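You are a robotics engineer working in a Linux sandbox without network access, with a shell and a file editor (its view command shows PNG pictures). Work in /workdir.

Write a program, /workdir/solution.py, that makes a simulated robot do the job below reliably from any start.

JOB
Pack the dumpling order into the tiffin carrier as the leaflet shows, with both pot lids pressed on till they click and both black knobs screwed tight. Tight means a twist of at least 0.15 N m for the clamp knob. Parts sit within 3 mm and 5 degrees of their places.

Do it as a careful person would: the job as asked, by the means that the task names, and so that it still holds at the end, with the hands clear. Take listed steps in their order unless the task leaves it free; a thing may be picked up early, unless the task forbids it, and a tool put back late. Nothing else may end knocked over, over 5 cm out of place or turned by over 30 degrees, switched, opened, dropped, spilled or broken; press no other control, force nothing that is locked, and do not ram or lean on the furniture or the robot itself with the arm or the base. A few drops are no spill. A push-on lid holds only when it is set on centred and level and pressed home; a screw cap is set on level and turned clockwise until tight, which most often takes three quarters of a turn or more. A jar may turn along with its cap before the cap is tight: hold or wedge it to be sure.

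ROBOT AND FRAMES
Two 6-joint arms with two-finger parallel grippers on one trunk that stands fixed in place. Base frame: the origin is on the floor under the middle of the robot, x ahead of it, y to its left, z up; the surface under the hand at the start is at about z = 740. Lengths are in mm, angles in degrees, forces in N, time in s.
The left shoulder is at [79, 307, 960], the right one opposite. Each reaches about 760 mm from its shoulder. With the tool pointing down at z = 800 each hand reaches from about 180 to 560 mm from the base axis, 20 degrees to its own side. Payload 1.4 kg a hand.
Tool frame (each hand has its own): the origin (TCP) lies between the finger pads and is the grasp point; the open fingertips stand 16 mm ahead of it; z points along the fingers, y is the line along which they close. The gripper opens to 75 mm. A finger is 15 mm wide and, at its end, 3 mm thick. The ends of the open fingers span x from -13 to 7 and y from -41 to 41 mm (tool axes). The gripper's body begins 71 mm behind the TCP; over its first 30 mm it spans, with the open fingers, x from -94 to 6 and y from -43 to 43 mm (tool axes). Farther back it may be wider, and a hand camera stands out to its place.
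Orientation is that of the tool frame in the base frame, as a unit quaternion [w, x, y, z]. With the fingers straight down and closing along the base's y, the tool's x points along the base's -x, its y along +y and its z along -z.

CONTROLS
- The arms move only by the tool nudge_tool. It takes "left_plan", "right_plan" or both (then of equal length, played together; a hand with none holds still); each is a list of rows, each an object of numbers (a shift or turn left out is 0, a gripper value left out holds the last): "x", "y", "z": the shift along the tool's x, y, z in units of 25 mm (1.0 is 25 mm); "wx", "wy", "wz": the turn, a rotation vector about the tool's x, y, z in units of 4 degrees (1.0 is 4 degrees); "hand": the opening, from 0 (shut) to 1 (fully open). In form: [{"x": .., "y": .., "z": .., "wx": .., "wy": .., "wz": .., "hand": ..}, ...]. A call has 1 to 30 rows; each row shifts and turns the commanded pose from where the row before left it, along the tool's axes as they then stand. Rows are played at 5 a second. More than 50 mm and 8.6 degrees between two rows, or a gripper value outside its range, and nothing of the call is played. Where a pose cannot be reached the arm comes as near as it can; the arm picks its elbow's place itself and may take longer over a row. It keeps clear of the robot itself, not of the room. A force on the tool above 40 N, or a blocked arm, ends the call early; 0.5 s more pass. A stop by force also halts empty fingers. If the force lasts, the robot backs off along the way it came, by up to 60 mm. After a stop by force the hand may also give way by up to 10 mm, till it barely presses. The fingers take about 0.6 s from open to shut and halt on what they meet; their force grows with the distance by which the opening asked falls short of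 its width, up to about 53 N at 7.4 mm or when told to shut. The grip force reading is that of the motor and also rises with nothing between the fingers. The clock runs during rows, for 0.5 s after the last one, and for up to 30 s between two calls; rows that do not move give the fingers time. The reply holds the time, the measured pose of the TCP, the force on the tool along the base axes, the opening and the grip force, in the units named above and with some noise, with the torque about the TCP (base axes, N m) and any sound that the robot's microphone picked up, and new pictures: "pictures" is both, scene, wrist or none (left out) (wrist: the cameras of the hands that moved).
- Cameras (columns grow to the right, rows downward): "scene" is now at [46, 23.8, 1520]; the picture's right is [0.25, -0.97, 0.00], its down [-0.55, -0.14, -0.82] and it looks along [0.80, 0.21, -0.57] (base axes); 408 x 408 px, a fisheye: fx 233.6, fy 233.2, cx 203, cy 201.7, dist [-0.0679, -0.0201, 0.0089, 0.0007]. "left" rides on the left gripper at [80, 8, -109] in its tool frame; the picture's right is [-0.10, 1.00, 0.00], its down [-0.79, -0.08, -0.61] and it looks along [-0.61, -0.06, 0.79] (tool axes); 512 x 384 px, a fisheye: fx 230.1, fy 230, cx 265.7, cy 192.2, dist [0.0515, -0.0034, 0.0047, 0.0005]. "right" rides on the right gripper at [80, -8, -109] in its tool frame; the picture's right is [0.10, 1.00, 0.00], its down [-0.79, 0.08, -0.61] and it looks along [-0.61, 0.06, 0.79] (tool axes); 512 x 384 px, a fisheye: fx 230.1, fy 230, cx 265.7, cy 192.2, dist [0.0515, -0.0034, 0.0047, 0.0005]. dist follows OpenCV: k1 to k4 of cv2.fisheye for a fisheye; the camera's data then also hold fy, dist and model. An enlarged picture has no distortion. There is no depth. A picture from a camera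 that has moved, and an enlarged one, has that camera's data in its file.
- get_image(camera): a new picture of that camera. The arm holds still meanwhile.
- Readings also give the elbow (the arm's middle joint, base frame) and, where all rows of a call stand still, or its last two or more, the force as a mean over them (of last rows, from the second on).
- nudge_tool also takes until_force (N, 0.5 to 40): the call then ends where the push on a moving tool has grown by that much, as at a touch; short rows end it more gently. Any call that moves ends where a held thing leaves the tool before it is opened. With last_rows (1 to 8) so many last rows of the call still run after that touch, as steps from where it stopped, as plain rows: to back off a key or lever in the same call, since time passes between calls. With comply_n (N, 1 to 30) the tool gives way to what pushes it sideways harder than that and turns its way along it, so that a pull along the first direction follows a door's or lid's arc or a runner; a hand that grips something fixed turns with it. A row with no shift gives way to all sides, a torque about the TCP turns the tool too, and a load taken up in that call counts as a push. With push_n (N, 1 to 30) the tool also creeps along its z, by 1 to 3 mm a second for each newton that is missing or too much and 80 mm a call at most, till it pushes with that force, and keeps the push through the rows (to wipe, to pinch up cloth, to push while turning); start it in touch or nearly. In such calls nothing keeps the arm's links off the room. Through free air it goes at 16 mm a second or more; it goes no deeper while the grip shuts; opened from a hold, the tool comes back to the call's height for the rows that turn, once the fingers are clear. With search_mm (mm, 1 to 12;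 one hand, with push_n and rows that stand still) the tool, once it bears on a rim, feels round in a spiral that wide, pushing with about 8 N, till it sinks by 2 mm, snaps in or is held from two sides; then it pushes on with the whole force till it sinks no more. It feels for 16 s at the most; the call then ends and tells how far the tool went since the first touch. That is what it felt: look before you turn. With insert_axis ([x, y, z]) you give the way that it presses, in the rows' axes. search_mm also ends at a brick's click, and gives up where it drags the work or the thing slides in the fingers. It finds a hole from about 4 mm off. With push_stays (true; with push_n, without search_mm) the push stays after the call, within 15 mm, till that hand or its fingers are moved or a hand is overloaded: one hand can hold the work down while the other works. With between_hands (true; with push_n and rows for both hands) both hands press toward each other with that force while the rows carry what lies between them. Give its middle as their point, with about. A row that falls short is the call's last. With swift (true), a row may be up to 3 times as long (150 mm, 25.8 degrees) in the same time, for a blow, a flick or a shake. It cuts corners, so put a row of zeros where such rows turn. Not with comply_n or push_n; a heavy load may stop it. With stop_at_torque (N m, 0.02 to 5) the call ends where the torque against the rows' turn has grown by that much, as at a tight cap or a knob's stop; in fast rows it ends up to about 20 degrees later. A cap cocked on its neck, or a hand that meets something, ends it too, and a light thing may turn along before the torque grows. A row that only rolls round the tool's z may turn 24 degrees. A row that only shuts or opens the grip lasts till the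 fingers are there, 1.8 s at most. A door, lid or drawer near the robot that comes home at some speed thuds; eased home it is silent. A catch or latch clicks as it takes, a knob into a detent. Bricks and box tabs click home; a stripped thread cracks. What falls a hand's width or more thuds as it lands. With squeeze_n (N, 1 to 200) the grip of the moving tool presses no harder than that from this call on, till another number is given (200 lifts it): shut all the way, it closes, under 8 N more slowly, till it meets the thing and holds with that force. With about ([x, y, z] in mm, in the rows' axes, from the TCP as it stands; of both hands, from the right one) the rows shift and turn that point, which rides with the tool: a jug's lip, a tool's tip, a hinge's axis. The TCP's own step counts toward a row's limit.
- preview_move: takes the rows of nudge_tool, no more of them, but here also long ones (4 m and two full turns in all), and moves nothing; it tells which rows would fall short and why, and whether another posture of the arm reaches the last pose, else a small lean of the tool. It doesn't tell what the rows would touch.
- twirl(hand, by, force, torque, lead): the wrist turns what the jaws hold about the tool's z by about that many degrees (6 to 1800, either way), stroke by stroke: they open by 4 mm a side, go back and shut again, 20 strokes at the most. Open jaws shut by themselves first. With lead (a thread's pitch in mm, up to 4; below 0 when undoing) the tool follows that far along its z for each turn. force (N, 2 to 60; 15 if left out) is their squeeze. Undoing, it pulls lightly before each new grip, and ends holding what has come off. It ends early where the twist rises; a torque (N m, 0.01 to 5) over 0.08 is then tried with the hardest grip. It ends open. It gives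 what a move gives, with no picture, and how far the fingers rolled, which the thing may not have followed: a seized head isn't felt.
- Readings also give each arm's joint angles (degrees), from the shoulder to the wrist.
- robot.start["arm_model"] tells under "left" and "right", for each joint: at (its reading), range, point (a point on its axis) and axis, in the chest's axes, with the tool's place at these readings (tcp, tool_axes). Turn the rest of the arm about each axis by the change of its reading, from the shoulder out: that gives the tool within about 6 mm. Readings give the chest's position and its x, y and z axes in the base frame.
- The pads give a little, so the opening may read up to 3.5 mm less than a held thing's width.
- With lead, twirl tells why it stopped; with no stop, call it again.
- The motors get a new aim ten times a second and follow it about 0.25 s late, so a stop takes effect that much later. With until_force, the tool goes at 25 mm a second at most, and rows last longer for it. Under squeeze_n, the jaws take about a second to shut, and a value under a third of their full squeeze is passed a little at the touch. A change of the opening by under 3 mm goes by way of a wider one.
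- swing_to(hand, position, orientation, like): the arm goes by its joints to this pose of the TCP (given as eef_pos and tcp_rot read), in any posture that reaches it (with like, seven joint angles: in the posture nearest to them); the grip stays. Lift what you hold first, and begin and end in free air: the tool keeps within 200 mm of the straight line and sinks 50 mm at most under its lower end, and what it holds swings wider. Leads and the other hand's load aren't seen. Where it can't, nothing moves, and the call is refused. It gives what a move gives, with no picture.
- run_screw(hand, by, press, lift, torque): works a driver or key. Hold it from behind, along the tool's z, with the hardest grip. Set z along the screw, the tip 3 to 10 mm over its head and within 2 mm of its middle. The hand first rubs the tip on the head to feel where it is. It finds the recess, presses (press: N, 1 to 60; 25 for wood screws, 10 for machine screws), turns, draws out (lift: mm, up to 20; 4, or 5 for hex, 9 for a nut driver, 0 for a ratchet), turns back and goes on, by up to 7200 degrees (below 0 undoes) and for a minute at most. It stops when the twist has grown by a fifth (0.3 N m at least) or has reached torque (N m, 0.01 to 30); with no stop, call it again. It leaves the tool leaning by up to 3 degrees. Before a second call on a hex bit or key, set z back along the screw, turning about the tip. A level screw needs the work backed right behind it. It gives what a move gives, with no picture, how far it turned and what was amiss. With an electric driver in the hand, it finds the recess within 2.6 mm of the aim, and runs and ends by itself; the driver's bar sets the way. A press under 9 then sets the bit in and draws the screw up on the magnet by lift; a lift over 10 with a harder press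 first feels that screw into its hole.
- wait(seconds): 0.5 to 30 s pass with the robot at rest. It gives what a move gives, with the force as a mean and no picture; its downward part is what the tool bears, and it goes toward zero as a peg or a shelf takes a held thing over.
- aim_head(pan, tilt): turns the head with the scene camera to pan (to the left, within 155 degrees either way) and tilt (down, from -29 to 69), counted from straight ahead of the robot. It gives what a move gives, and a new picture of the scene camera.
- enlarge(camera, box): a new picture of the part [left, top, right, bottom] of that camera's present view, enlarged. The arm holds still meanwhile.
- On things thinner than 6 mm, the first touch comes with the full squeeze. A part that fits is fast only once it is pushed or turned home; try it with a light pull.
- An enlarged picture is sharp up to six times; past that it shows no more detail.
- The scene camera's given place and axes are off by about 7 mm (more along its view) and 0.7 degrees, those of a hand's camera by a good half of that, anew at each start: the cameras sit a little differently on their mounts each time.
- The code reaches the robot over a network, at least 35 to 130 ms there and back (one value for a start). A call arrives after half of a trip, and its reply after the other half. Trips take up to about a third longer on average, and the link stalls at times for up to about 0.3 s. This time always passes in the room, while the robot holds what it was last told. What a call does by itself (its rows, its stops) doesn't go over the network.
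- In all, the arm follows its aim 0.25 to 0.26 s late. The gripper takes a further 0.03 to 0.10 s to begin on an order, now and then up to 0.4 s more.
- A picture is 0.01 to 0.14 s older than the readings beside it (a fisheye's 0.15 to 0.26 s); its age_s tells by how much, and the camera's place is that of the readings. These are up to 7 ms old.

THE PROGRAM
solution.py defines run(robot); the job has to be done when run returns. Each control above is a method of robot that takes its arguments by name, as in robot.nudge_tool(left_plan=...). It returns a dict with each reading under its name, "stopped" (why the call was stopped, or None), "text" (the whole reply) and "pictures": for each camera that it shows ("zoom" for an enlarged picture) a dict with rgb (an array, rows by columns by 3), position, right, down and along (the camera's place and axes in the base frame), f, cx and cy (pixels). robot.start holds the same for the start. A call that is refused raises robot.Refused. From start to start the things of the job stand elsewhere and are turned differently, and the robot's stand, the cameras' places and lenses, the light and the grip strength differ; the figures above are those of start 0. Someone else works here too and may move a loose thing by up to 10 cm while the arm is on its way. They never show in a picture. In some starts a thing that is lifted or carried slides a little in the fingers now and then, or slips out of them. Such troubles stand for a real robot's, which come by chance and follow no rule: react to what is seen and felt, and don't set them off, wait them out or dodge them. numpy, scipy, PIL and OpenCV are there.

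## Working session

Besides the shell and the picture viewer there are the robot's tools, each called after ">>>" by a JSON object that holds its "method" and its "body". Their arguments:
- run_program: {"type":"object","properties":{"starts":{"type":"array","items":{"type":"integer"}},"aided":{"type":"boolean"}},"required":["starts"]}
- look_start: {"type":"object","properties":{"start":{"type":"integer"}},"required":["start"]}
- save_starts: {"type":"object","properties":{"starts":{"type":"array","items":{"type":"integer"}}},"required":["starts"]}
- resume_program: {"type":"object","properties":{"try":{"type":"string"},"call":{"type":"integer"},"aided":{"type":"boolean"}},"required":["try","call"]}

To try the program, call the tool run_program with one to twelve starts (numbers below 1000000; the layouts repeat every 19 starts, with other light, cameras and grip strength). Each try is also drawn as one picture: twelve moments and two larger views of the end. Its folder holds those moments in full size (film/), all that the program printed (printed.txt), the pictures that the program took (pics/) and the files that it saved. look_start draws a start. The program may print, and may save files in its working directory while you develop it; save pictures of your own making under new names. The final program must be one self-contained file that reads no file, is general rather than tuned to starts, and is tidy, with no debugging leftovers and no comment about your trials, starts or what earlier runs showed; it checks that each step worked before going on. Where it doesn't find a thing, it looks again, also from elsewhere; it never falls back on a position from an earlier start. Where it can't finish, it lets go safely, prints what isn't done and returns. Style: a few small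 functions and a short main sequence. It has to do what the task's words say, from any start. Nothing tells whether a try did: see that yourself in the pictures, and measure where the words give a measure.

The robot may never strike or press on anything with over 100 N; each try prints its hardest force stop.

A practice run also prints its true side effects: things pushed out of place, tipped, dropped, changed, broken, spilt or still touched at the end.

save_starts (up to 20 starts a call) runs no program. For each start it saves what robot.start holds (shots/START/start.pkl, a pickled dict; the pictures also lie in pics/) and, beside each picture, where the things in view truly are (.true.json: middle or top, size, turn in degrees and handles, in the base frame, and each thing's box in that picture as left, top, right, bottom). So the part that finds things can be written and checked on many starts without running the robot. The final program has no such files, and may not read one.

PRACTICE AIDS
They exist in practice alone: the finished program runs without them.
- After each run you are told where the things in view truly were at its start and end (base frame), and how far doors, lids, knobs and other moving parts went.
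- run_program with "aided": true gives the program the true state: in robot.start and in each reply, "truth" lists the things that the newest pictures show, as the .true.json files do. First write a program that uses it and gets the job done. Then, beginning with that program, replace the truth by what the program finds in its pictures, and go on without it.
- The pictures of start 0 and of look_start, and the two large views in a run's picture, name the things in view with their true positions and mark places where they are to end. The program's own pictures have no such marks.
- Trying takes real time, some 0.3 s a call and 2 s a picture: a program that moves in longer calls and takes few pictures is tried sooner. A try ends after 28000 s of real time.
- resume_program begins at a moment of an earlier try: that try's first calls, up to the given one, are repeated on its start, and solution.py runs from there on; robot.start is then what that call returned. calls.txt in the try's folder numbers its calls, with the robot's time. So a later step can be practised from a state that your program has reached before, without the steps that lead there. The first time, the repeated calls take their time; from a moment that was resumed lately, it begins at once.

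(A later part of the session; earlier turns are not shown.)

>>> {"method": "run_program", "body": {"starts": [0,1], "aided": true}}

```text
start 0: the program ran to its end; ended at 3 s after 15 calls; force stops 0; side effects: none; picture: runs/004_start0/film.png
truly, at the start (base frame, mm): carrier frame middle [628.0, -37.0, 815.0], turned -92.0 degrees; parcel tin middle [786.0, 289.0, 758.0], turned 171.0 degrees; steamed leaf parcel middle [465.0, 326.0, 748.0], turned 20.0 degrees; steamed leaf parcel middle [472.0, 259.0, 748.0], turned -16.0 degrees; steamed leaf parcel middle [460.0, 114.0, 748.0], turned 62.0 degrees; parcel tin middle [580.0, -269.0, 758.0], turned -89.0 degrees; steamed leaf parcel middle [446.0, 405.0, 748.0], turned 81.0 degrees; steamed leaf parcel middle [726.0, 143.0, 748.0], turned 178.0 degrees; steamed leaf parcel middle [452.0, -69.0, 748.0], turned -87.0 degrees; sauce tin middle [573.0, 254.0, 758.0], turned -90.0 degrees; sauce pot middle [465.0, 23.0, 751.0], turned 1.0 degrees; sauce pot middle [469.0, -182.0, 751.0], turned 17.0 degrees; chilli dish middle [435.0, -447.0, 750.0], turned 111.0 degrees; tin cover middle [783.0, -332.0, 747.0], turned -166.0 degrees; carrying handle middle [714.0, -58.0, 762.0], turned -87.0 degrees; sauce pot lid middle [472.0, -308.0, 745.0], turned -81.0 degrees
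truly, at the end (base frame, mm): carrier frame middle [628.0, -37.0, 815.0], turned -92.0 degrees; parcel tin middle [786.0, 289.0, 758.0], turned 171.0 degrees; steamed leaf parcel middle [465.0, 326.0, 748.0], turned 20.0 degrees; steamed leaf parcel middle [472.0, 259.0, 748.0], turned -16.0 degrees; steamed leaf parcel middle [460.0, 114.0, 748.0], turned 62.0 degrees; parcel tin middle [580.0, -269.0, 758.0], turned -89.0 degrees; steamed leaf parcel middle [446.0, 405.0, 748.0], turned 81.0 degrees; steamed leaf parcel middle [726.0, 143.0, 748.0], turned 178.0 degrees; steamed leaf parcel middle [452.0, -69.0, 748.0], turned -87.0 degrees; sauce tin middle [573.0, 254.0, 758.0], turned -90.0 degrees; sauce pot middle [465.0, 23.0, 751.0], turned 1.0 degrees; sauce pot middle [469.0, -182.0, 751.0], turned 17.0 degrees; chilli dish middle [435.0, -447.0, 750.0], turned 111.0 degrees; tin cover middle [783.0, -332.0, 747.0], turned -166.0 degrees; carrying handle middle [714.0, -58.0, 762.0], turned -87.0 degrees; sauce pot lid middle [472.0, -308.0, 745.0], turned -81.0 degrees

start 1: the program ran to its end; ended at 3 s after 15 calls; force stops 0; side effects: none; picture: runs/004_start1/film.png
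truly, at the start (base frame, mm): carrier frame middle [623.0, 69.0, 815.0], turned -82.0 degrees; parcel tin middle [692.0, 313.0, 758.0], turned -89.0 degrees; steamed leaf parcel middle [431.0, 426.0, 748.0], turned 8.0 degrees; steamed leaf parcel middle [418.0, 500.0, 748.0], turned 44.0 degrees; steamed leaf parcel middle [551.0, 500.0, 748.0], turned -103.0 degrees; parcel tin middle [572.0, -168.0, 758.0], turned -89.0 degrees; steamed leaf parcel middle [453.0, 343.0, 748.0], turned 154.0 degrees; steamed leaf parcel middle [438.0, 255.0, 748.0], turned -179.0 degrees; steamed leaf parcel middle [441.0, 131.0, 748.0], turned 26.0 degrees; sauce tin middle [566.0, 332.0, 758.0], turned -99.0 degrees; sauce pot middle [456.0, 34.0, 751.0], turned -72.0 degrees; sauce pot middle [432.0, -40.0, 751.0], turned -13.0 degrees; chilli dish middle [453.0, -220.0, 750.0], turned 103.0 degrees; tin cover middle [683.0, -200.0, 747.0], turned -89.0 degrees; carrying handle middle [723.0, 87.0, 762.0], turned -90.0 degrees; sauce pot lid middle [440.0, -119.0, 745.0], turned -22.0 degrees
truly, at the end (base frame, mm): carrier frame middle [623.0, 69.0, 815.0], turned -82.0 degrees; parcel tin middle [692.0, 313.0, 758.0], turned -89.0 degrees; steamed leaf parcel middle [431.0, 426.0, 748.0], turned 8.0 degrees; steamed leaf parcel middle [418.0, 500.0, 748.0], turned 44.0 degrees; steamed leaf parcel middle [551.0, 500.0, 748.0], turned -103.0 degrees; parcel tin middle [572.0, -168.0, 758.0], turned -89.0 degrees; steamed leaf parcel middle [453.0, 343.0, 748.0], turned 154.0 degrees; steamed leaf parcel middle [438.0, 255.0, 748.0], turned -179.0 degrees; steamed leaf parcel middle [441.0, 131.0, 748.0], turned 26.0 degrees; sauce tin middle [566.0, 332.0, 758.0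], turned -99.0 degrees; sauce pot middle [456.0, 34.0, 751.0], turned -72.0 degrees; sauce pot middle [432.0, -40.0, 751.0], turned -13.0 degrees; chilli dish middle [453.0, -220.0, 750.0], turned 103.0 degrees; tin cover middle [683.0, -200.0, 747.0], turned -89.0 degrees; carrying handle middle [723.0, 87.0, 762.0], turned -90.0 degrees; sauce pot lid middle [440.0, -119.0, 745.0], turned -22.0 degrees
```

View /workdir/runs/004_start0/leaflet.png

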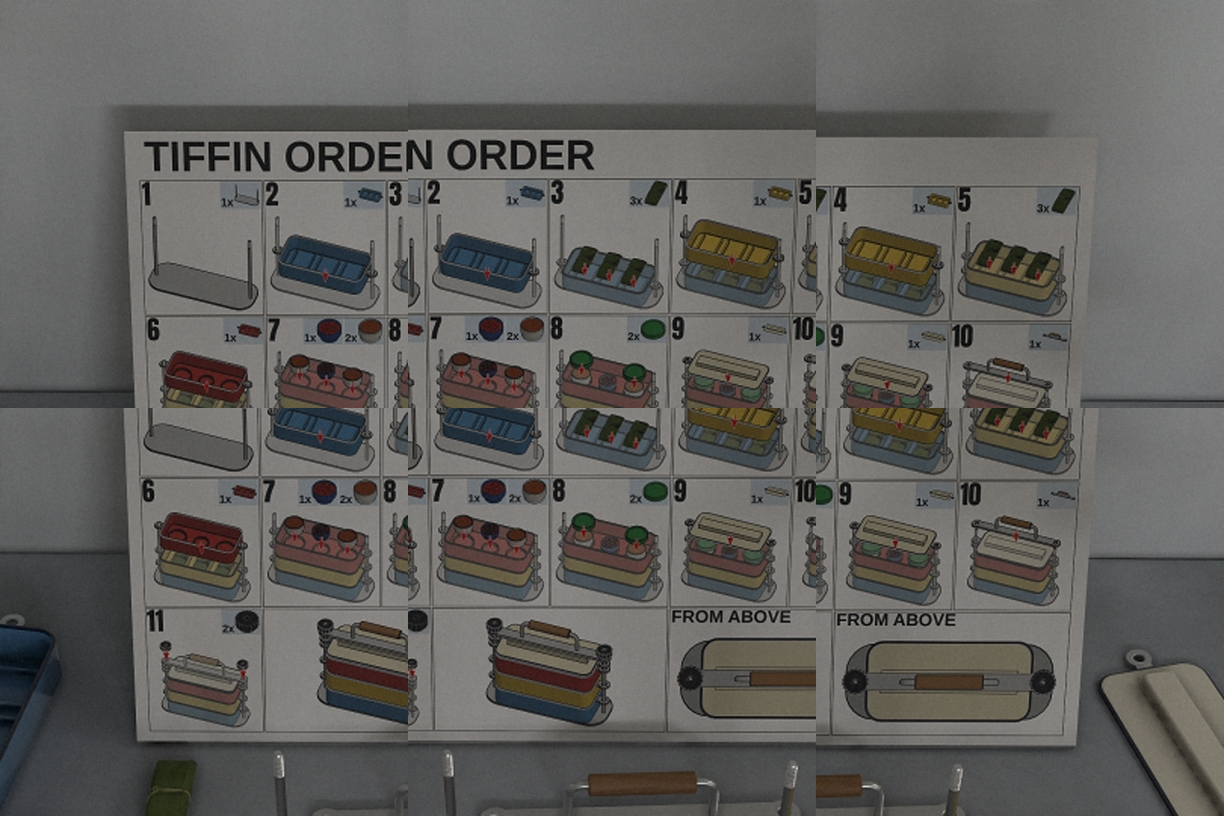

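View /workdir/runs/004_start0/table.png

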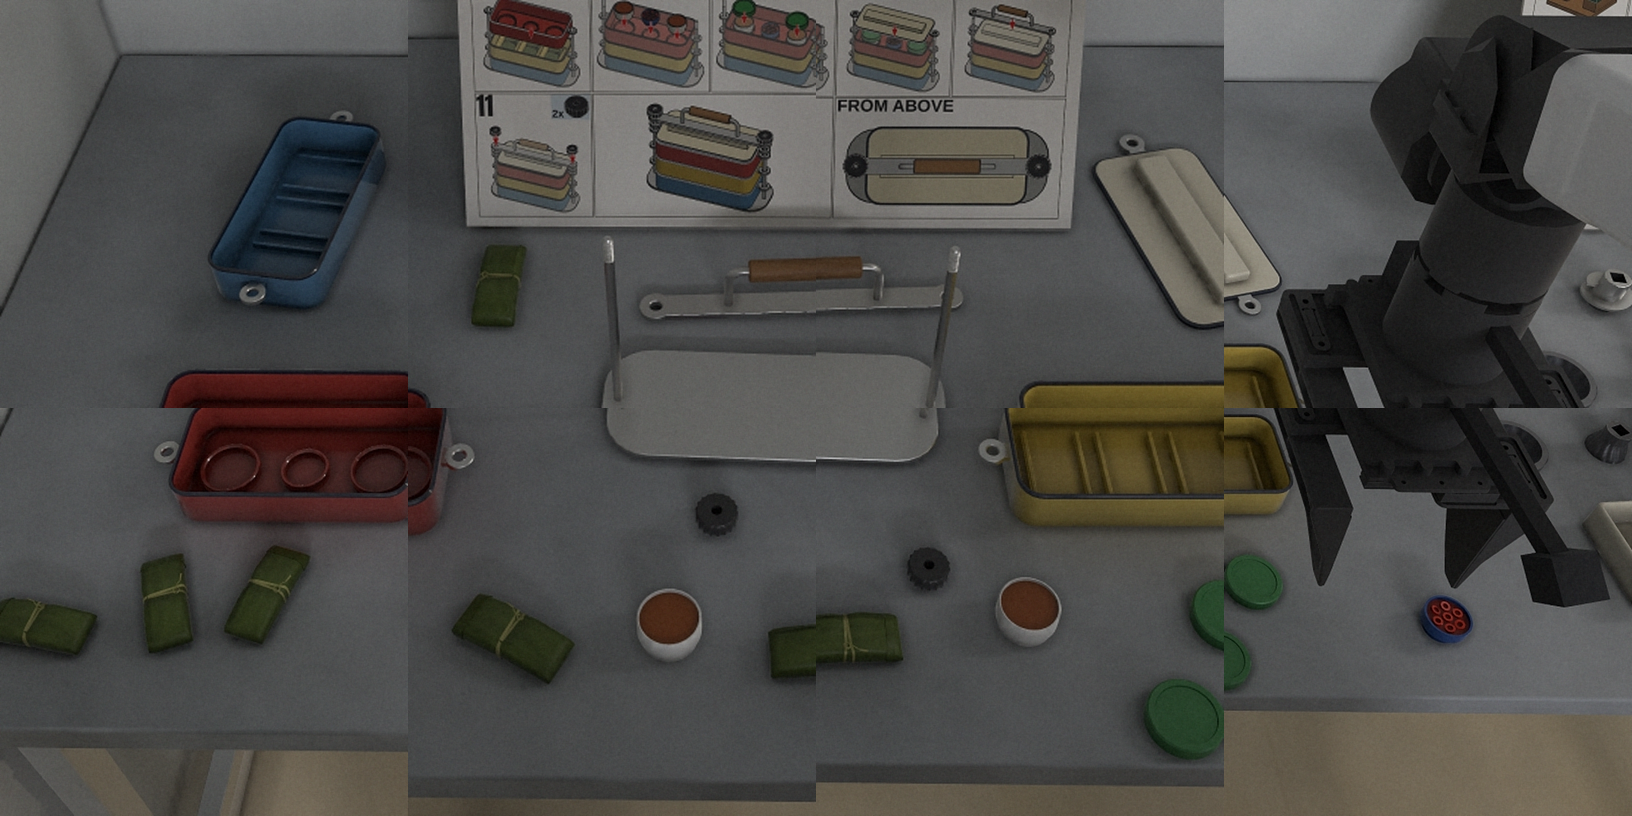

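View /workdir/runs/004_start1/leaflet.png

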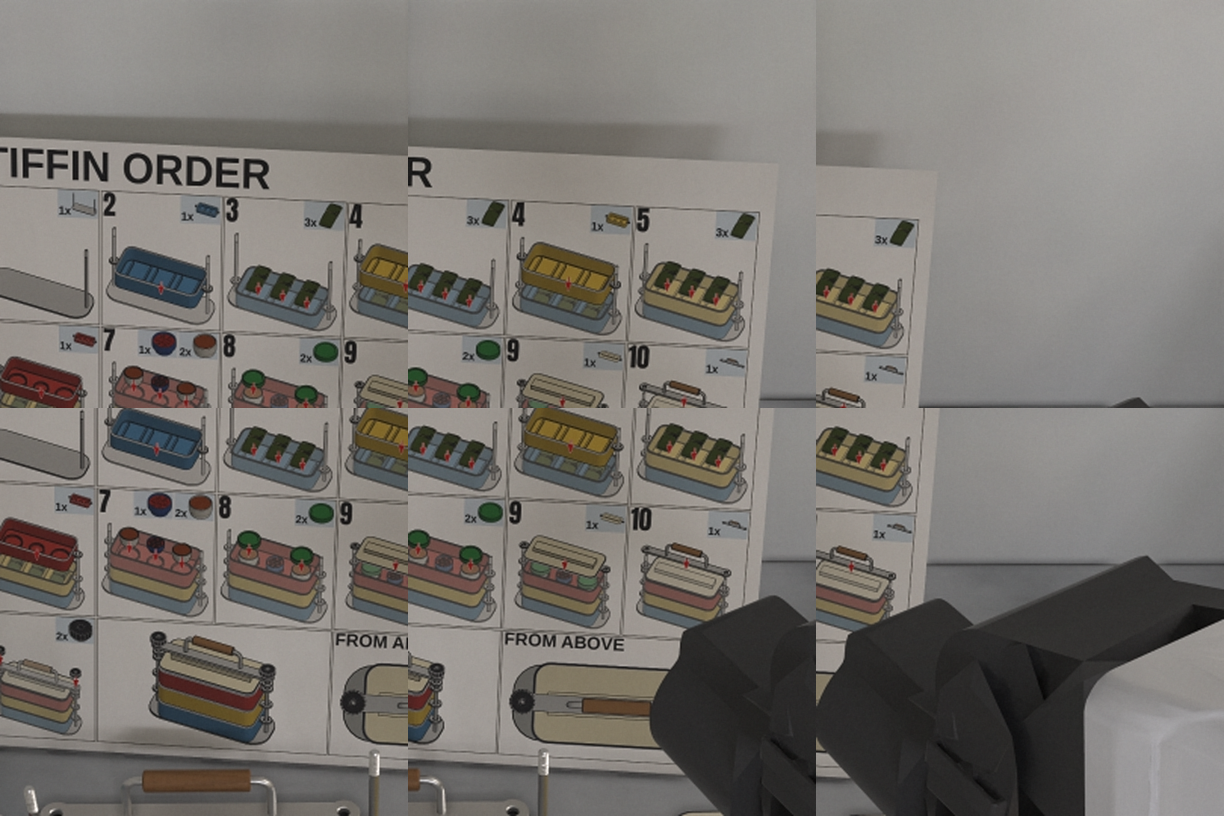

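```bash
cd /workdir; python3 - <<'E'
from PIL import Image
import numpy as np, pickle
ims=[]
for s in range(19):
    d=pickle.load(open(f'shots/{s}/start.pkl','rb'))
    print(s,d['left_eef_pos'],d['right_eef_pos'],d['head pan, tilt'],d['chest position'], d['pictures']['scene']['f'],d['pictures']['left']['f'],d['pictures']['right']['f'],d['pictures']['left']['cx'],d['pictures']['left']['dist'])
    ims.append(d['pictures']['scene']['rgb'][130:380])
ims.append(ims[0]*0)
Image.fromarray(np.vstack([np.hstack(ims[i*4:i*4+4]) for i in range(5)])).save('pics/all.png')
E
```

```text
0 [293.3, 409.1, 961.0] [360.5, -303.2, 962.4] [14.5, 34.5] [0.0, -0.0, 959.9] 233.6 230.1 230.1 265.7 [ 0.0515 -0.0034  0.0047  0.0005]
1 [250.5, 479.7, 961.1] [309.1, -127.2, 962.8] [-8.8, 43.7] [0.1, -0.0, 959.8] 233.6 230.1 230.1 265.7 [ 0.0515 -0.0034  0.0047  0.0005]
2 [254.5, 96.8, 1023.9] [347.6, -186.3, 962.2] [10.5, 41.9] [-0.2, -0.1, 960.0] 233.6 230.1 230.1 265.7 [ 0.0515 -0.0034  0.0047  0.0005]
3 [241.5, 484.6, 963.2] [259.1, -82.4, 1012.7] [32.4, 68.5] [0.0, 0.2, 960.2] 233.6 230.1 230.1 265.7 [ 0.0515 -0.0034  0.0047  0.0005]
4 [290.3, 415.3, 958.8] [222.7, -500.8, 987.8] [11.1, 56.5] [0.0, -0.1, 959.9] 233.6 230.1 230.1 265.7 [ 0.0515 -0.0034  0.0047  0.0005]
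5 [282.1, 431.3, 959.8] [290.7, -163.7, 985.4] [-19.4, 68.8] [0.0, 0.0, 960.2] 233.6 230.1 230.1 265.7 [ 0.0515 -0.0034  0.0047  0.0005]
6 [273.9, 448.6, 960.3] [297.0, -152.3, 1015.9] [14.4, 68.8] [0.1, 0.1, 960.0] 233.6 230.1 230.1 265.7 [ 0.0515 -0.0034  0.0047  0.0005]
7 [287.6, 169.5, 1024.9] [253.9, -96.1, 1017.1] [-0.8, 45.7] [0.0, 0.0, 959.9] 233.6 230.1 230.1 265.7 [ 0.0515 -0.0034  0.0047  0.0005]
8 [334.1, 212.0, 961.7] [283.9, -430.6, 959.8] [5.8, 37.6] [0.0, 0.2, 960.0] 233.6 230.1 230.1 265.7 [ 0.0515 -0.0034  0.0047  0.0005]
9 [351.0, 180.7, 961.9] [310.8, -122.1, 1001.7] [-9.9, 60.4] [0.0, 0.1, 959.9] 233.6 230.1 230.1 265.7 [ 0.0515 -0.0034  0.0047  0.0005]
10 [280.6, 436.4, 961.8] [290.5, -165.4, 994.1] [-13.7, 41.6] [-0.1, -0.2, 959.9] 233.6 230.1 230.1 265.7 [ 0.0515 -0.0034  0.0047  0.0005]
11 [298.3, 257.1, 962.0] [269.5, -45.2, 996.4] [32.5, 63.8] [-0.1, 0.1, 960.0] 233.6 230.1 230.1 265.7 [ 0.0515 -0.0034  0.0047  0.0005]
12 [316.8, 99.4, 961.7] [333.4, -210.1, 962.2] [-22.6, 68.7] [-0.1, 0.0, 960.0] 233.6 230.1 230.1 265.7 [ 0.0515 -0.0034  0.0047  0.0005]
13 [273.4, 443.3, 959.6] [280.6, -181.5, 1020.2] [-5.2, 55.8] [0.1, 0.0, 960.0] 233.6 230.1 230.1 265.7 [ 0.0515 -0.0034  0.0047  0.0005]
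14 [274.2, 443.4, 998.8] [301.5, -144.3, 963.1] [11.6, 57.0] [0.1, -0.0, 960.0] 233.6 230.1 230.1 265.7 [ 0.0515 -0.0034  0.0047  0.0005]
15 [260.8, 465.2, 960.3] [314.8, -108.3, 961.9] [30.5, 63.7] [0.1, -0.0, 959.9] 233.6 230.1 230.1 265.7 [ 0.0515 -0.0034  0.0047  0.0005]
16 [292.5, 417.6, 982.7] [313.5, -239.8, 962.4] [-23.1, 48.0] [-0.0, 0.1, 960.0] 233.6 230.1 230.1 265.7 [ 0.0515 -0.0034  0.0047  0.0005]
17 [301.7, 139.8, 997.5] [307.6, -128.5, 962.5] [-15.8, 46.8] [0.2, 0.1, 960.0] 233.6 230.1 230.1 265.7 [ 0.0515 -0.0034  0.0047  0.0005]
18 [245.5, 487.3, 961.7] [277.7, -440.9, 960.6] [-3.8, 37.9] [-0.1, 0.0, 960.1] 233.6 230.1 230.1 265.7 [ 0.0515 -0.0034  0.0047  0.0005]
```

View /workdir/pics/all.png

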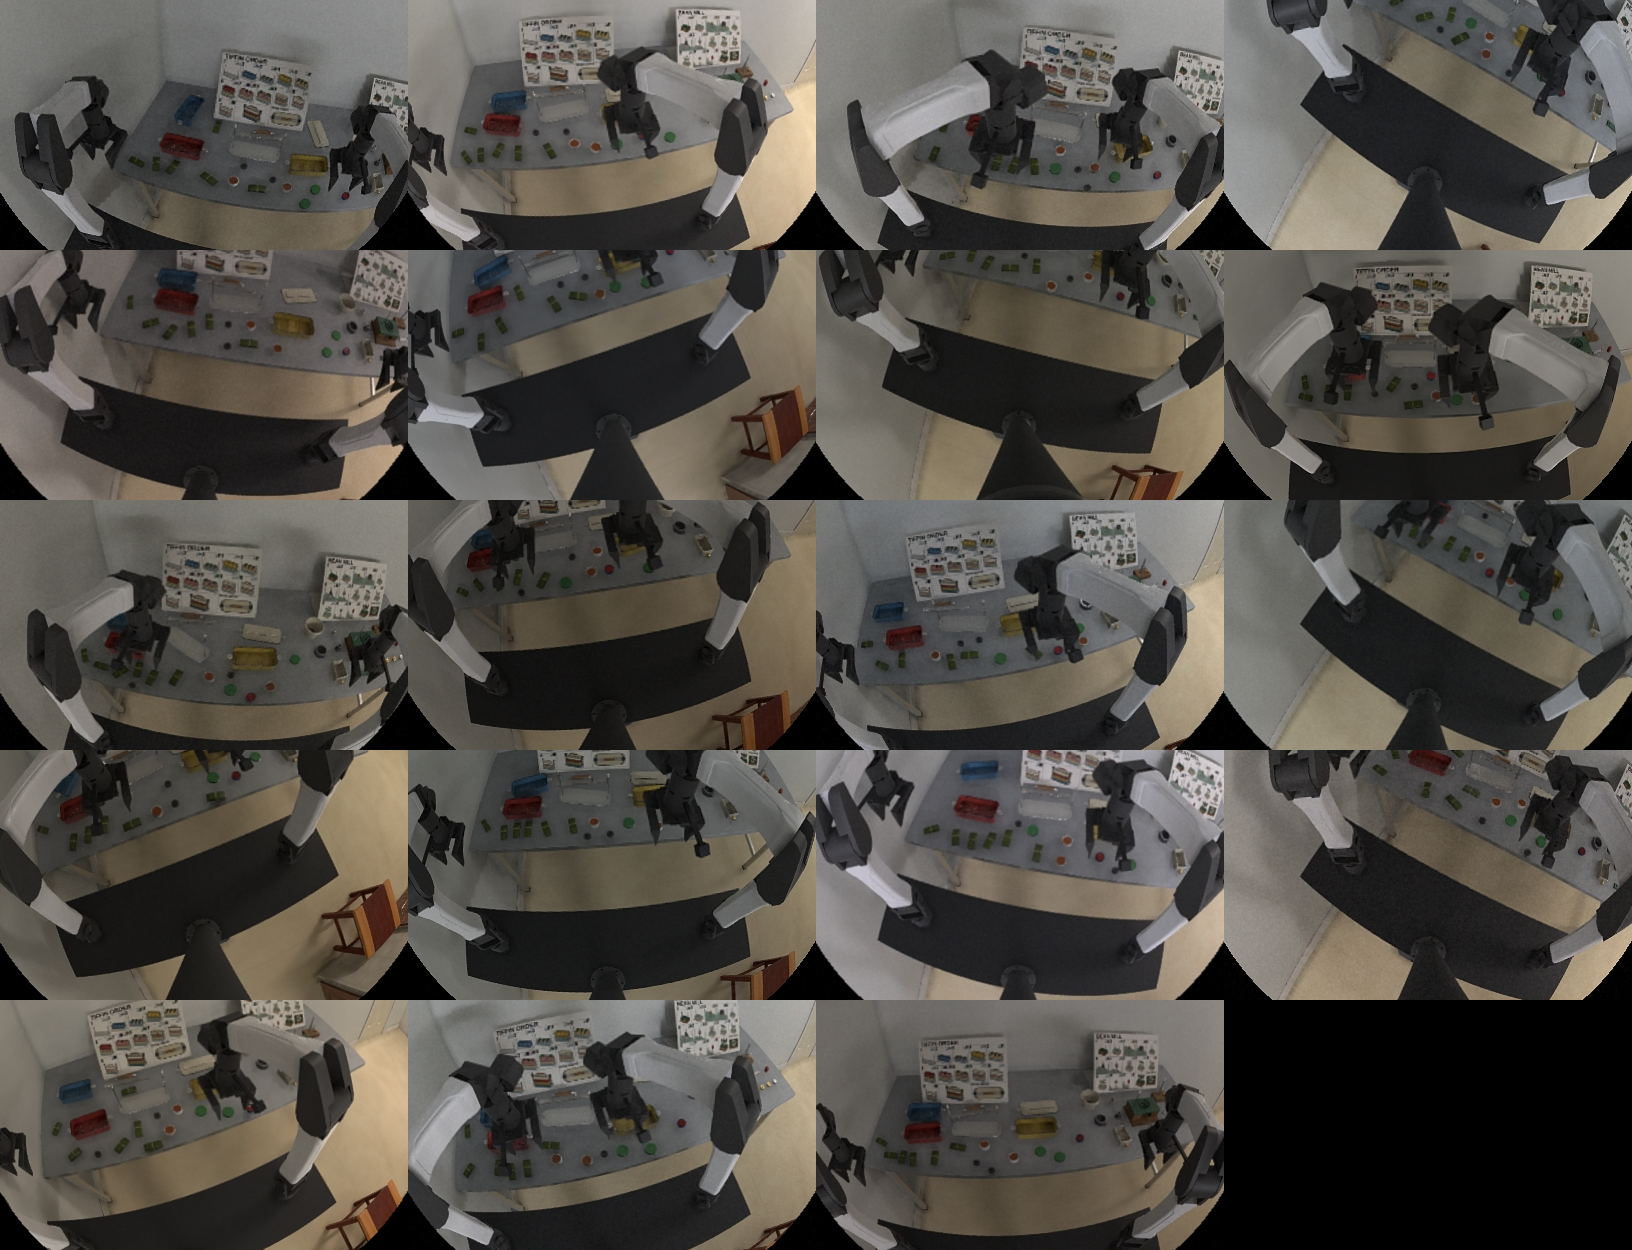

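```bash
mkdir -p /workdir/dev; cd /workdir; cat > dev/kin0.py <<'E'
import pickle, numpy as np
from scipy.spatial.transform import Rotation as Rot
np.set_printoptions(precision=3,suppress=True,linewidth=160)
def zero(m):
    # un-rotate to a reference posture
    pts=[np.array(p) for p in m['point']]; ax=[np.array(a) for a in m['axis']]
    tcp=np.array(m['tcp']); R=np.array(m['tool_axes']).T
    ref=[0,0,0,90,0,90,0]
    for i in range(7):
        if i==2: continue
        Q=Rot.from_rotvec(ax[i]/np.linalg.norm(ax[i])*np.radians(ref[i]-m['at'][i])).as_matrix()
        for j in range(i+1,7):
            pts[j]=pts[i]+Q@(pts[j]-pts[i]); ax[j]=Q@ax[j]
        tcp=pts[i]+Q@(tcp-pts[i]); R=Q@R
    return np.array(pts),np.array(ax),tcp,R
for s in [0,5]:
    d=pickle.load(open(f'shots/{s}/start.pkl','rb'))
    for h in ['left','right']:
        p,a,t,R=zero(d['arm_model'][h]); print(h); print(np.hstack([p,a])); print(t); print(R)
E
python3 dev/kin0.py
cat > solution.py <<'E'
import os, sys, time
import numpy as np
def show(r,h='right'):
    print(r['time'],r[h+'_eef_pos'],r[h+'_tcp_rot'],r[h+'_joint angles'],r[h+'_wrist_force'],r['stopped'])
def run(robot):
    print(os.getcwd(), os.path.exists('/workdir/dev/kin0.py'), sys.version, os.cpu_count())
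    print([m for m in dir(robot) if not m.startswith('_')])
    show(robot.start)
    for k in range(3): show(robot.nudge_tool(right_plan=[{}]))
    for k in range(12): show(robot.nudge_tool(right_plan=[{'z':0.04}]))
    for k in range(12): show(robot.nudge_tool(right_plan=[{'z':-0.04}]))
    for k in range(12): show(robot.nudge_tool(right_plan=[{'y':0.04}]))
    r=robot.nudge_tool(right_plan=[{'x':-1}]*4); show(r); print(r['text'])
    show(robot.wait(seconds=1))
    r=robot.nudge_tool(right_plan=[{'x':1}]*4); show(r)
    show(robot.wait(seconds=1))
    r=robot.preview_move(right_plan=[{'x':-10}]); print(r['text']); print(r.keys())
    r=robot.swing_to(hand='right',position=[250,-500,1000],orientation=[0,0,1,0]); print(r['text'])
    for k in range(3): show(robot.nudge_tool(right_plan=[{}]))
E
```

```text
left
[[ 60.    300.    -40.9     0.      0.     -1.   ]
 [ 80.038 300.006  -0.      0.      1.      0.   ]
 [ 80.038 300.006  -0.      0.      0.      0.   ]
 [ 80.005 299.991 263.962   0.      1.     -0.   ]
 [325.026 299.951 324.      0.      1.     -0.   ]
 [399.005 299.993 363.484   0.     -0.      1.   ]
 [434.33  300.032 323.957  -1.      0.      0.   ]]
[565.283 299.989 279.975]
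[[-0. -0.  1.]
 [ 0.  1. -0.]
 [-1.  0. -0.]]
right
[[  60.    -300.     -40.9      0.       0.       1.   ]
 [  80.001 -299.98     0.      -0.       1.       0.   ]
 [  80.001 -299.98     0.       0.       0.       0.   ]
 [  80.036 -300.     263.996   -0.       1.       0.   ]
 [ 324.948 -299.93   324.036   -0.       1.       0.   ]
 [ 398.979 -299.989  363.594    0.       0.      -1.   ]
 [ 434.249 -299.988  324.072    1.       0.       0.   ]]
[ 565.302 -299.984  280.03 ]
[[ 0. -0.  1.]
 [ 0.  1.  0.]
 [-1.  0.  0.]]
left
[[ 60.    300.    -40.9     0.      0.     -1.   ]
 [ 79.992 299.985   0.      0.      1.      0.   ]
 [ 79.992 299.985   0.      0.      0.      0.   ]
 [ 79.983 300.024 264.015   0.      1.      0.   ]
 [324.951 299.938 324.052   0.      1.     -0.   ]
 [398.973 299.95  363.534  -0.      0.      1.   ]
 [434.256 299.909 324.107  -1.      0.     -0.   ]]
[565.308 299.957 280.019]
[[ 0.  0.  1.]
 [ 0.  1. -0.]
 [-1.  0.  0.]]
right
[[  60.    -300.     -40.9      0.       0.       1.   ]
 [  79.99  -299.942   -0.      -0.       1.       0.   ]
 [  79.99  -299.942   -0.       0.       0.       0.   ]
 [  80.015 -299.989  264.026   -0.       1.       0.   ]
 [ 325.043 -300.032  323.998   -0.       1.       0.   ]
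 [ 399.078 -300.008  363.423    0.       0.      -1.   ]
 [ 434.343 -300.     323.991    1.      -0.       0.   ]]
[ 565.291 -299.991  279.928]
[[ 0.  0.  1.]
 [-0.  1. -0.]
 [-1. -0.  0.]]
```

>>> {"method": "run_program", "body": {"starts": [0], "aided": true}}

```text
start 0: the program ran to its end; ended at 42 s after 48 calls; force stops 0; side effects: none; picture: runs/005_start0/film.png
truly, at the start (base frame, mm): carrier frame middle [628.0, -37.0, 815.0], turned -92.0 degrees; parcel tin middle [786.0, 289.0, 758.0], turned 171.0 degrees; steamed leaf parcel middle [465.0, 326.0, 748.0], turned 20.0 degrees; steamed leaf parcel middle [472.0, 259.0, 748.0], turned -16.0 degrees; steamed leaf parcel middle [460.0, 114.0, 748.0], turned 62.0 degrees; parcel tin middle [580.0, -269.0, 758.0], turned -89.0 degrees; steamed leaf parcel middle [446.0, 405.0, 748.0], turned 81.0 degrees; steamed leaf parcel middle [726.0, 143.0, 748.0], turned 178.0 degrees; steamed leaf parcel middle [452.0, -69.0, 748.0], turned -87.0 degrees; sauce tin middle [573.0, 254.0, 758.0], turned -90.0 degrees; sauce pot middle [465.0, 23.0, 751.0], turned 1.0 degrees; sauce pot middle [469.0, -182.0, 751.0], turned 17.0 degrees; chilli dish middle [435.0, -447.0, 750.0], turned 111.0 degrees; tin cover middle [783.0, -332.0, 747.0], turned -166.0 degrees; carrying handle middle [714.0, -58.0, 762.0], turned -87.0 degrees; sauce pot lid middle [472.0, -308.0, 745.0], turned -81.0 degrees
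truly, at the end (base frame, mm): carrier frame middle [628.0, -37.0, 815.0], turned -92.0 degrees; parcel tin middle [786.0, 289.0, 758.0], turned 171.0 degrees; steamed leaf parcel middle [465.0, 326.0, 748.0], turned 20.0 degrees; steamed leaf parcel middle [472.0, 259.0, 748.0], turned -16.0 degrees; steamed leaf parcel middle [460.0, 114.0, 748.0], turned 62.0 degrees; parcel tin middle [580.0, -269.0, 758.0], turned -89.0 degrees; steamed leaf parcel middle [446.0, 405.0, 748.0], turned 81.0 degrees; steamed leaf parcel middle [726.0, 143.0, 748.0], turned 178.0 degrees; steamed leaf parcel middle [452.0, -69.0, 748.0], turned -87.0 degrees; sauce tin middle [573.0, 254.0, 758.0], turned -90.0 degrees; sauce pot middle [465.0, 23.0, 751.0], turned 1.0 degrees; sauce pot middle [469.0, -182.0, 751.0], turned 17.0 degrees; chilli dish middle [435.0, -447.0, 750.0], turned 111.0 degrees; tin cover middle [783.0, -332.0, 747.0], turned -166.0 degrees; carrying handle middle [714.0, -58.0, 762.0], turned -87.0 degrees; sauce pot lid middle [472.0, -308.0, 745.0], turned -81.0 degrees
wrist_force: [0.3, 0.0, 1.2]
left_torque: [-0.01, 0.0, 0.01]
left_gripper_width: 74.9
left_gripper_force: 0.0
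left_joint angles: [-21.0, 5.8, 0.0, 102.8, 71.3, 90.8, -21.0]
left_elbow: [104.0, 317.0, 1223.0]
right_eef_pos: [470.5, -292.5, 963.1]
right_tcp_rot: [0.024, -0.001, 1.0, 0.003]
right_wrist_force: [-4.1, 0.2, -1.5]
right_torque: [-0.01, -0.08, -0.02]
right_gripper_width: 74.9
right_gripper_force: 0.0
right_joint angles: [0.9, 41.6, 0.0, 51.3, 84.4, 89.7, 0.8]
right_elbow: [255.0, -297.0, 1157.0]
right joints allow a turn about the tool's z of: [120.0, -120.0]
chest position: [0.0, -0.0, 959.9]
chest axes: [[1.0, 0.0, 0.0], [0.0, 1.0, 0.0], [0.0, 0.0, 1.0]]
head pan, tilt: [14.5, 34.5]
34.8 [471.5, -291.4, 963.9] [0.026, -0.002, 1.0, 0.004] [1.0, 41.6, 0.0, 51.0, 84.3, 89.7, 0.8] [-1.6, -0.7, -0.2] None
36.2 [360.2, -292.0, 961.3] [-0.001, -0.002, 1.0, 0.003] [1.2, 16.0, 0.0, 90.6, 73.5, 89.7, 1.0] [1.9, 0.0, -0.4] None
37.8 [359.4, -292.4, 961.7] [-0.001, -0.001, 1.0, 0.003] [1.1, 15.8, 0.0, 90.7, 73.6, 89.7, 1.0] [0.8, 0.3, 0.2] None
right hand would fall short: row 1 (row 1: joint 4 at its end (1 is at the shoulder); short by 141.0 mm and 0.0 degrees; no clear posture reaches the last pose from here; it does with the tool turned by [0.0, -30.0, 0.0] degrees about the base axes)
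dict_keys(['stopped', 'text', 'right hand would fall short', 'truth', 'pictures'])
time: 39.2
left_eef_pos: [293.4, 408.9, 961.0]
left_tcp_rot: [-0.003, 0.0, 1.0, 0.007]
left_wrist_force: [0.0, -0.5, 0.6]
left_torque: [-0.02, 0.02, -0.03]
left_gripper_width: 74.9
left_gripper_force: 0.1
left_joint angles: [-21.0, 5.8, 0.0, 102.8, 71.3, 90.8, -21.0]
left_elbow: [104.0, 317.0, 1223.0]
right_eef_pos: [252.3, -501.9, 999.6]
right_tcp_rot: [0.0, -0.001, 1.0, -0.003]
right_wrist_force: [0.4, -0.6, 0.3]
right_torque: [-0.04, -0.01, -0.04]
right_gripper_width: 74.9
right_gripper_force: 0.0
right_joint angles: [-40.3, 8.3, 0.0, 91.2, 80.3, 90.3, -40.5]
right_elbow: [103.9, -338.0, 1221.1]
chest position: [0.0, -0.0, 959.9]
chest axes: [[1.0, -0.0001, 0.0], [0.0001, 1.0, 0.0], [0.0, 0.0, 1.0]]
head pan, tilt: [14.5, 34.5]
40.0 [251.7, -502.4, 999.7] [-0.001, 0.001, 1.0, -0.002] [-40.5, 8.4, 0.0, 91.2, 80.3, 90.3, -40.4] [0.7, -0.5, 0.4] None
40.8 [251.7, -502.4, 999.7] [-0.001, 0.001, 1.0, -0.002] [-40.5, 8.4, 0.0, 91.2, 80.3, 90.3, -40.4] [1.5, -0.4, -0.3] None
41.6 [251.6, -502.4, 999.7] [-0.001, 0.001, 1.0, -0.002] [-40.5, 8.4, 0.0, 91.2, 80.3, 90.3, -40.4] [0.6, 0.7, 0.6] None
```

```bash
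cd /workdir; head -45 runs/005_start0/printed.txt
```

```text
/workdir/runs/005_start0 True 3.13.15 (main, Aug  5 2026, 12:25:43) [GCC 15.3.0] 2
['Refused', 'start']
0.0 [360.5, -303.2, 962.4] [0.002, -0.002, 1.0, 0.003] [-0.6, 15.7, 0.0, 90.6, 73.5, 89.7, -0.8] [-1.0, -0.2, 0.2] None
0.8 [360.6, -303.3, 962.4] [0.002, -0.001, 1.0, 0.003] [-0.6, 15.7, 0.0, 90.6, 73.5, 89.7, -0.8] [0.0, 0.2, 0.6] None
1.6 [360.6, -303.3, 962.4] [0.002, -0.001, 1.0, 0.003] [-0.6, 15.7, 0.0, 90.6, 73.5, 89.7, -0.8] [0.2, -0.1, -0.1] None
2.4 [360.6, -303.3, 962.4] [0.002, -0.001, 1.0, 0.003] [-0.6, 15.7, 0.0, 90.6, 73.5, 89.7, -0.8] [0.3, -0.1, -0.8] None
3.2 [360.7, -302.6, 962.3] [0.003, -0.002, 1.0, 0.003] [-0.5, 15.7, 0.0, 90.6, 73.4, 89.7, -0.8] [0.7, -0.7, 0.1] None
4.0 [360.6, -303.0, 962.3] [0.003, -0.002, 1.0, 0.003] [-0.6, 15.7, 0.0, 90.6, 73.4, 89.7, -0.8] [0.7, 1.0, 0.9] None
4.8 [360.6, -302.7, 960.9] [0.003, -0.002, 1.0, 0.003] [-0.6, 15.7, 0.0, 90.9, 73.1, 89.7, -0.8] [-0.6, -0.6, 0.3] None
5.7 [360.6, -303.0, 960.0] [0.003, -0.002, 1.0, 0.003] [-0.6, 15.7, 0.0, 91.1, 72.9, 89.7, -0.8] [0.0, -0.2, 1.5] None
6.5 [360.5, -302.6, 958.4] [0.003, -0.002, 1.0, 0.003] [-0.5, 15.7, 0.0, 91.5, 72.5, 89.7, -0.7] [0.7, 0.1, 0.5] None
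7.3 [360.9, -302.8, 957.5] [0.003, -0.002, 1.0, 0.003] [-0.6, 15.7, 0.0, 91.6, 72.3, 89.7, -0.8] [1.4, 0.3, 0.0] None
8.1 [360.4, -303.3, 956.3] [0.003, -0.001, 1.0, 0.003] [-0.7, 15.7, 0.0, 92.0, 72.0, 89.7, -0.8] [1.4, -0.4, 1.0] None
8.9 [360.0, -302.4, 955.4] [0.002, -0.002, 1.0, 0.003] [-0.6, 15.7, 0.0, 92.2, 71.9, 89.7, -0.7] [-0.1, -0.6, -1.3] None
9.8 [360.4, -302.9, 954.3] [0.002, -0.001, 1.0, 0.003] [-0.6, 15.8, 0.0, 92.4, 71.6, 89.7, -0.7] [-0.4, 0.0, 0.4] None
10.6 [360.3, -303.0, 953.6] [0.003, -0.001, 1.0, 0.003] [-0.6, 15.8, 0.0, 92.6, 71.4, 89.7, -0.7] [0.3, 0.6, 0.6] None
11.4 [360.2, -303.0, 953.6] [0.003, -0.001, 1.0, 0.003] [-0.6, 15.8, 0.0, 92.6, 71.4, 89.7, -0.7] [0.2, -0.7, -0.2] None
12.3 [360.8, -303.1, 952.2] [0.004, -0.001, 1.0, 0.003] [-0.6, 15.8, 0.0, 92.8, 71.0, 89.7, -0.8] [0.4, -1.0, 0.4] None
13.1 [360.5, -303.2, 952.2] [0.003, -0.001, 1.0, 0.003] [-0.6, 15.8, 0.0, 92.8, 71.1, 89.7, -0.8] [-0.1, 0.2, -0.4] None
13.9 [360.6, -303.2, 952.2] [0.003, -0.001, 1.0, 0.003] [-0.6, 15.8, 0.0, 92.8, 71.1, 89.7, -0.8] [0.2, -0.8, 1.0] None
14.7 [360.0, -303.2, 952.6] [0.002, -0.001, 1.0, 0.003] [-0.7, 15.8, 0.0, 92.8, 71.3, 89.7, -0.8] [-0.9, -0.7, -1.2] None
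15.5 [360.2, -303.5, 953.3] [0.002, -0.001, 1.0, 0.003] [-0.7, 15.8, 0.0, 92.6, 71.4, 89.7, -0.8] [-1.2, 0.3, 0.3] None
16.3 [359.8, -303.4, 953.5] [0.001, -0.001, 1.0, 0.003] [-0.7, 15.8, 0.0, 92.6, 71.5, 89.7, -0.8] [-0.2, 0.3, -0.4] None
17.1 [359.9, -302.9, 954.8] [0.001, -0.001, 1.0, 0.003] [-0.6, 15.8, 0.0, 92.3, 71.9, 89.7, -0.7] [-0.3, -0.2, -0.2] None
17.9 [360.6, -303.5, 956.3] [0.003, -0.001, 1.0, 0.003] [-0.7, 15.8, 0.0, 91.9, 72.0, 89.7, -0.8] [-0.6, -0.1, -0.2] None
18.8 [360.0, -303.6, 956.7] [0.002, -0.001, 1.0, 0.003] [-0.7, 15.8, 0.0, 91.9, 72.2, 89.7, -0.8] [-0.5, -0.3, -0.3] None
19.6 [360.2, -304.0, 958.5] [0.002, 0.0, 1.0, 0.003] [-0.8, 15.8, 0.0, 91.5, 72.6, 89.7, -0.8] [-0.4, -0.1, -0.3] None
20.4 [360.1, -303.2, 960.1] [0.001, -0.001, 1.0, 0.003] [-0.7, 15.8, 0.0, 91.1, 73.0, 89.7, -0.8] [0.2, -0.2, 0.0] None
21.2 [359.5, -303.3, 960.5] [0.0, -0.001, 1.0, 0.003] [-0.7, 15.8, 0.0, 91.1, 73.2, 89.7, -0.8] [-0.7, -0.1, -0.7] None
22.0 [359.9, -303.1, 961.9] [0.001, -0.001, 1.0, 0.003] [-0.6, 15.8, 0.0, 90.7, 73.5, 89.7, -0.8] [0.1, 0.1, -0.4] None
22.8 [360.0, -302.6, 962.0] [0.001, -0.002, 1.0, 0.003] [-0.5, 15.8, 0.0, 90.7, 73.5, 89.7, -0.7] [0.2, -0.2, 0.7] None
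23.6 [360.0, -302.1, 961.9] [0.001, -0.002, 1.0, 0.003] [-0.4, 15.8, 0.0, 90.7, 73.5, 89.7, -0.6] [0.6, 0.8, 0.0] None
24.4 [360.3, -300.5, 961.8] [0.001, -0.002, 1.0, 0.003] [-0.2, 15.8, 0.0, 90.7, 73.5, 89.7, -0.5] [-0.3, -0.1, 0.5] None
25.2 [360.2, -299.2, 961.9] [0.001, -0.003, 1.0, 0.003] [0.0, 15.8, 0.0, 90.7, 73.5, 89.7, -0.3] [-1.2, -0.7, -0.5] None
26.1 [360.0, -297.9, 962.1] [0.001, -0.003, 1.0, 0.003] [0.2, 15.8, 0.0, 90.6, 73.5, 89.7, 0.0] [-0.7, 0.0, -0.3] None
26.9 [360.1, -297.5, 962.1] [0.001, -0.003, 1.0, 0.003] [0.3, 15.8, 0.0, 90.6, 73.5, 89.7, 0.0] [-0.2, 0.0, -1.2] None
27.7 [360.1, -297.6, 962.1] [0.001, -0.003, 1.0, 0.003] [0.3, 15.8, 0.0, 90.6, 73.5, 89.7, 0.0] [-0.5, -0.3, -1.0] None
28.5 [360.2, -296.0, 961.8] [0.001, -0.003, 1.0, 0.003] [0.5, 15.8, 0.0, 90.6, 73.5, 89.7, 0.3] [0.2, -0.1, -0.1] None
29.3 [360.3, -296.0, 961.9] [0.001, -0.003, 1.0, 0.003] [0.5, 15.8, 0.0, 90.6, 73.5, 89.7, 0.3] [-0.1, -0.5, -0.2] None
30.1 [360.3, -294.3, 962.1] [0.002, -0.002, 1.0, 0.003] [0.8, 15.7, 0.0, 90.6, 73.4, 89.7, 0.6] [1.7, -1.0, 1.0] None
30.9 [360.2, -294.3, 962.0] [0.001, -0.002, 1.0, 0.003] [0.8, 15.8, 0.0, 90.6, 73.5, 89.7, 0.6] [-0.8, -0.2, -0.2] None
31.8 [360.0, -292.3, 962.3] [0.001, -0.002, 1.0, 0.003] [1.1, 15.8, 0.0, 90.6, 73.6, 89.7, 1.0] [0.1, 0.0, -1.2] None
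33.2 [470.5, -292.5, 963.1] [0.024, -0.001, 1.0, 0.003] [0.9, 41.6, 0.0, 51.3, 84.4, 89.7, 0.8] [-4.1, 0.2, -1.5] None
time: 33.2
left_eef_pos: [293.3, 409.2, 961.0]
```

```bash
cd /workdir; cat > dev/base.py <<'E'
import numpy as np, cv2, pickle, time
from scipy.spatial.transform import Rotation as Rot
np.set_printoptions(precision=2,suppress=True,linewidth=170)
SIDE={'left':1,'right':-1}
R0=np.array([[0,0,1.],[0,1,0],[-1,0,0]])
def rot(v): return Rot.from_rotvec(v,degrees=True).as_matrix()
def rx(a): return rot([a,0,0])
def ry(a): return rot([0,a,0])
def rz(a): return rot([0,0,a])
def pose(R,p):
    T=np.eye(4); T[:3,:3]=R; T[:3,3]=p; return T
def inv(T): return pose(T[:3,:3].T,-T[:3,:3].T@T[:3,3])
def rv(R): return Rot.from_matrix(R).as_rotvec(degrees=True)
DOWN=np.diag([-1.,1,-1])
def fk(h,q):
    """q: yaw, shoulder, elbow, pitch, wyaw, roll in right-handed form"""
    R=rz(q[0]); p=np.array([60,300*SIDE[h],960.])+R@[20,0,0]
    R=R@ry(q[1]); p=p+R@[0,0,264]
    R=R@ry(q[2]-90); p=p+R@[245,0,60]
    R=R@ry(q[3]); p=p+R@[74,0,0]
    R=R@rz(q[4])@rx(q[5]); p=p+R@[166.3,0,-44]
    return pose(R@R0,p)
def qread(r,h):
    a=r[h+'_joint angles']; s=-SIDE[h]
    return np.array([s*a[0],a[1],a[3],a[4],-s*(a[5]-90),s*a[6]])
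def ik(h,T):
    R=T[:3,:3]; w=T[:3,3]-R@[44,0,166.3]-[60,300*SIDE[h],960]
    a=np.degrees(np.arctan2(w[1],w[0])); M=rz(-a)@R@R0.T
    pitch=np.degrees(np.arctan2(-M[2,0],M[0,0])); wy=np.degrees(np.arcsin(M[1,0])); roll=np.degrees(np.arctan2(-M[1,2],M[1,1]))
    r=np.hypot(w[0],w[1])-20-74*np.cos(np.radians(pitch)); z=w[2]+74*np.sin(np.radians(pitch))
    L1,L2=264,np.hypot(245,60); d=np.hypot(r,z)
    c=(d*d-L1*L1-L2*L2)/(2*L1*L2); b=np.arccos(np.clip(c,-1,1))
    sh=np.degrees(np.arctan2(r,z)-np.arctan2(L2*np.sin(b),L1+L2*np.cos(b))); el=np.degrees(b)+13.76
    return np.array([a,sh,el,pitch-sh-el+90,wy,roll]), L1+L2-d
def tread(r,h):
    w,x,y,z=r[h+'_tcp_rot']
    return pose(Rot.from_quat([x,y,z,w]).as_matrix(),r[h+'_eef_pos'])
def quat(R):
    x,y,z,w=Rot.from_matrix(R).as_quat(); return [float(w),float(x),float(y),float(z)]
def project(pic,P):
    P=np.asarray(P,float)-pic['position']
    x,y,z=P@pic['right'],P@pic['down'],P@pic['along']
    if 'dist' in pic:
        r=np.hypot(x,y)+1e-9; t=np.arctan2(r,z); k=pic['dist']; t2=t*t
        s=t*(1+t2*(k[0]+t2*(k[1]+t2*(k[2]+t2*k[3]))))/r
        return np.stack([pic['cx']+pic['f']*x*s,pic['cy']+pic['fy']*y*s],-1)
    return np.stack([pic['cx']+pic['f']*x/z,pic['cy']+pic['f']*y/z],-1)
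def rays(pic,uv):
    uv=np.asarray(uv,float); x=(uv[...,0]-pic['cx'])/pic['f']; y=(uv[...,1]-pic['cy'])/pic.get('fy',pic['f']); z=np.ones_like(x)
    if 'dist' in pic:
        d=np.hypot(x,y)+1e-9; t=d.copy(); k=pic['dist']
        for _ in range(12):
            t2=t*t; t=d/(1+t2*(k[0]+t2*(k[1]+t2*(k[2]+t2*k[3]))))
        x,y,z=x/d*np.sin(t),y/d*np.sin(t),np.cos(t)
    D=x[...,None]*pic['right']+y[...,None]*pic['down']+z[...,None]*pic['along']
    return D/np.linalg.norm(D,axis=-1,keepdims=True)
def onplane(pic,uv,z):
    D=rays(pic,uv); return pic['position']+D*((z-pic['position'][2])/D[...,2])[...,None]
class Rec:
    def __init__(s,robot): s.r=robot; s.log=[('start',{},robot.start)]; s.last=robot.start; s.cmd={h:tread(robot.start,h) for h in SIDE}; s.Refused=robot.Refused
    def __getattr__(s,n):
        def f(**k):
            r=getattr(s.r,n)(**k); s.log.append((n,k,r))
            if 'left_eef_pos' in r: s.last=r
            return r
        return f
    def save(s): pickle.dump(s.log,open('log.pkl','wb'))
    def swing(s,h,T):
        r=s.swing_to(hand=h,position=[float(v) for v in T[:3,3]],orientation=quat(T[:3,:3])); s.cmd[h]=T.copy(); return r
    def line(s,h,T,step=30,turn=6,hand=None,**k):
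        A=s.cmd[h]; w=rv(A[:3,:3].T@T[:3,:3]); d=T[:3,3]-A[:3,3]
        n=int(max(1,np.ceil(np.linalg.norm(d)/step),np.ceil(np.linalg.norm(w)/turn))); rows=[]
        for i in range(n):
            v=(A[:3,:3]@rot(w*i/n)).T@d/n/25
            row=dict(zip(['x','y','z','wx','wy','wz'],[float(a) for a in [*v,*(w/n/4)]]))
            if hand is not None: row['hand']=hand
            rows.append(row)
        for i in range(0,n,30): r=s.nudge_tool(**{h+'_plan':rows[i:i+30]},**k)
        s.cmd[h]=T.copy(); return r
    def zoom(s,cam,pic,P,half):
        u,v=project(pic,P); H,W=pic['rgb'].shape[:2]; hv=half*H/W
        return s.enlarge(camera=cam,box=[int(max(0,u-half)),int(max(0,v-hv)),int(min(W,u+half)),int(min(H,v+hv))])
E
cat > solution.py <<'E'
import sys; sys.path.insert(0,'/workdir/dev')
from base import *
from PIL import Image
def run(robot):
    R=Rec(robot)
    for h in SIDE:
        q=qread(R.last,h); print(q, fk(h,q)[:3,3], R.last[h+'_eef_pos'], ik(h,tread(R.last,h)))
    t=time.time()
    R.swing('right',pose(rz(-40)@DOWN,[220,-500,1000])); R.swing('left',pose(rz(30)@DOWN,[220,450,1000]))
    r=R.aim_head(pan=0,tilt=55); pic=r['pictures']['scene']
    print(time.time()-t)
    for t_ in r['truth']:
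        z=R.zoom('scene',pic,t_['centre'],34)
        print(t_['name'],[(a['name'],a['centre'],a['size']) for a in z['truth'] if 'knob' in a['name'] or 'lid' in a['name']], z['pictures']['zoom']['f'])
    print(time.time()-t)
    # hand camera close-ups
    for h,T in [('right',pose(rz(0)@ry(-15)@DOWN,[520,-270,830])),('right',pose(rz(30)@ry(-35)@DOWN,[560,-130,900])),('right',pose(rz(20)@DOWN,[480,-170,790])),('left',pose(ry(-15)@DOWN,[520,254,830]))]:
        U=T.copy(); U[2,3]=max(U[2,3],900); U[0,3]-=60
        R.swing(h,U); r=R.line(h,T,pictures='wrist'); print(ik(h,T),qread(r,h),r[h+'_eef_pos'])
        for b in [[170,100,362,244],[100,60,292,204],[240,60,432,204]]:
            R.enlarge(camera=h,box=b)
        R.zoom('scene',pic,T[:3,3]+[0,0,50],50)
        R.line(h,U)
    print(time.time()-t)
    R.save()
E
```

```text
(no output)
```

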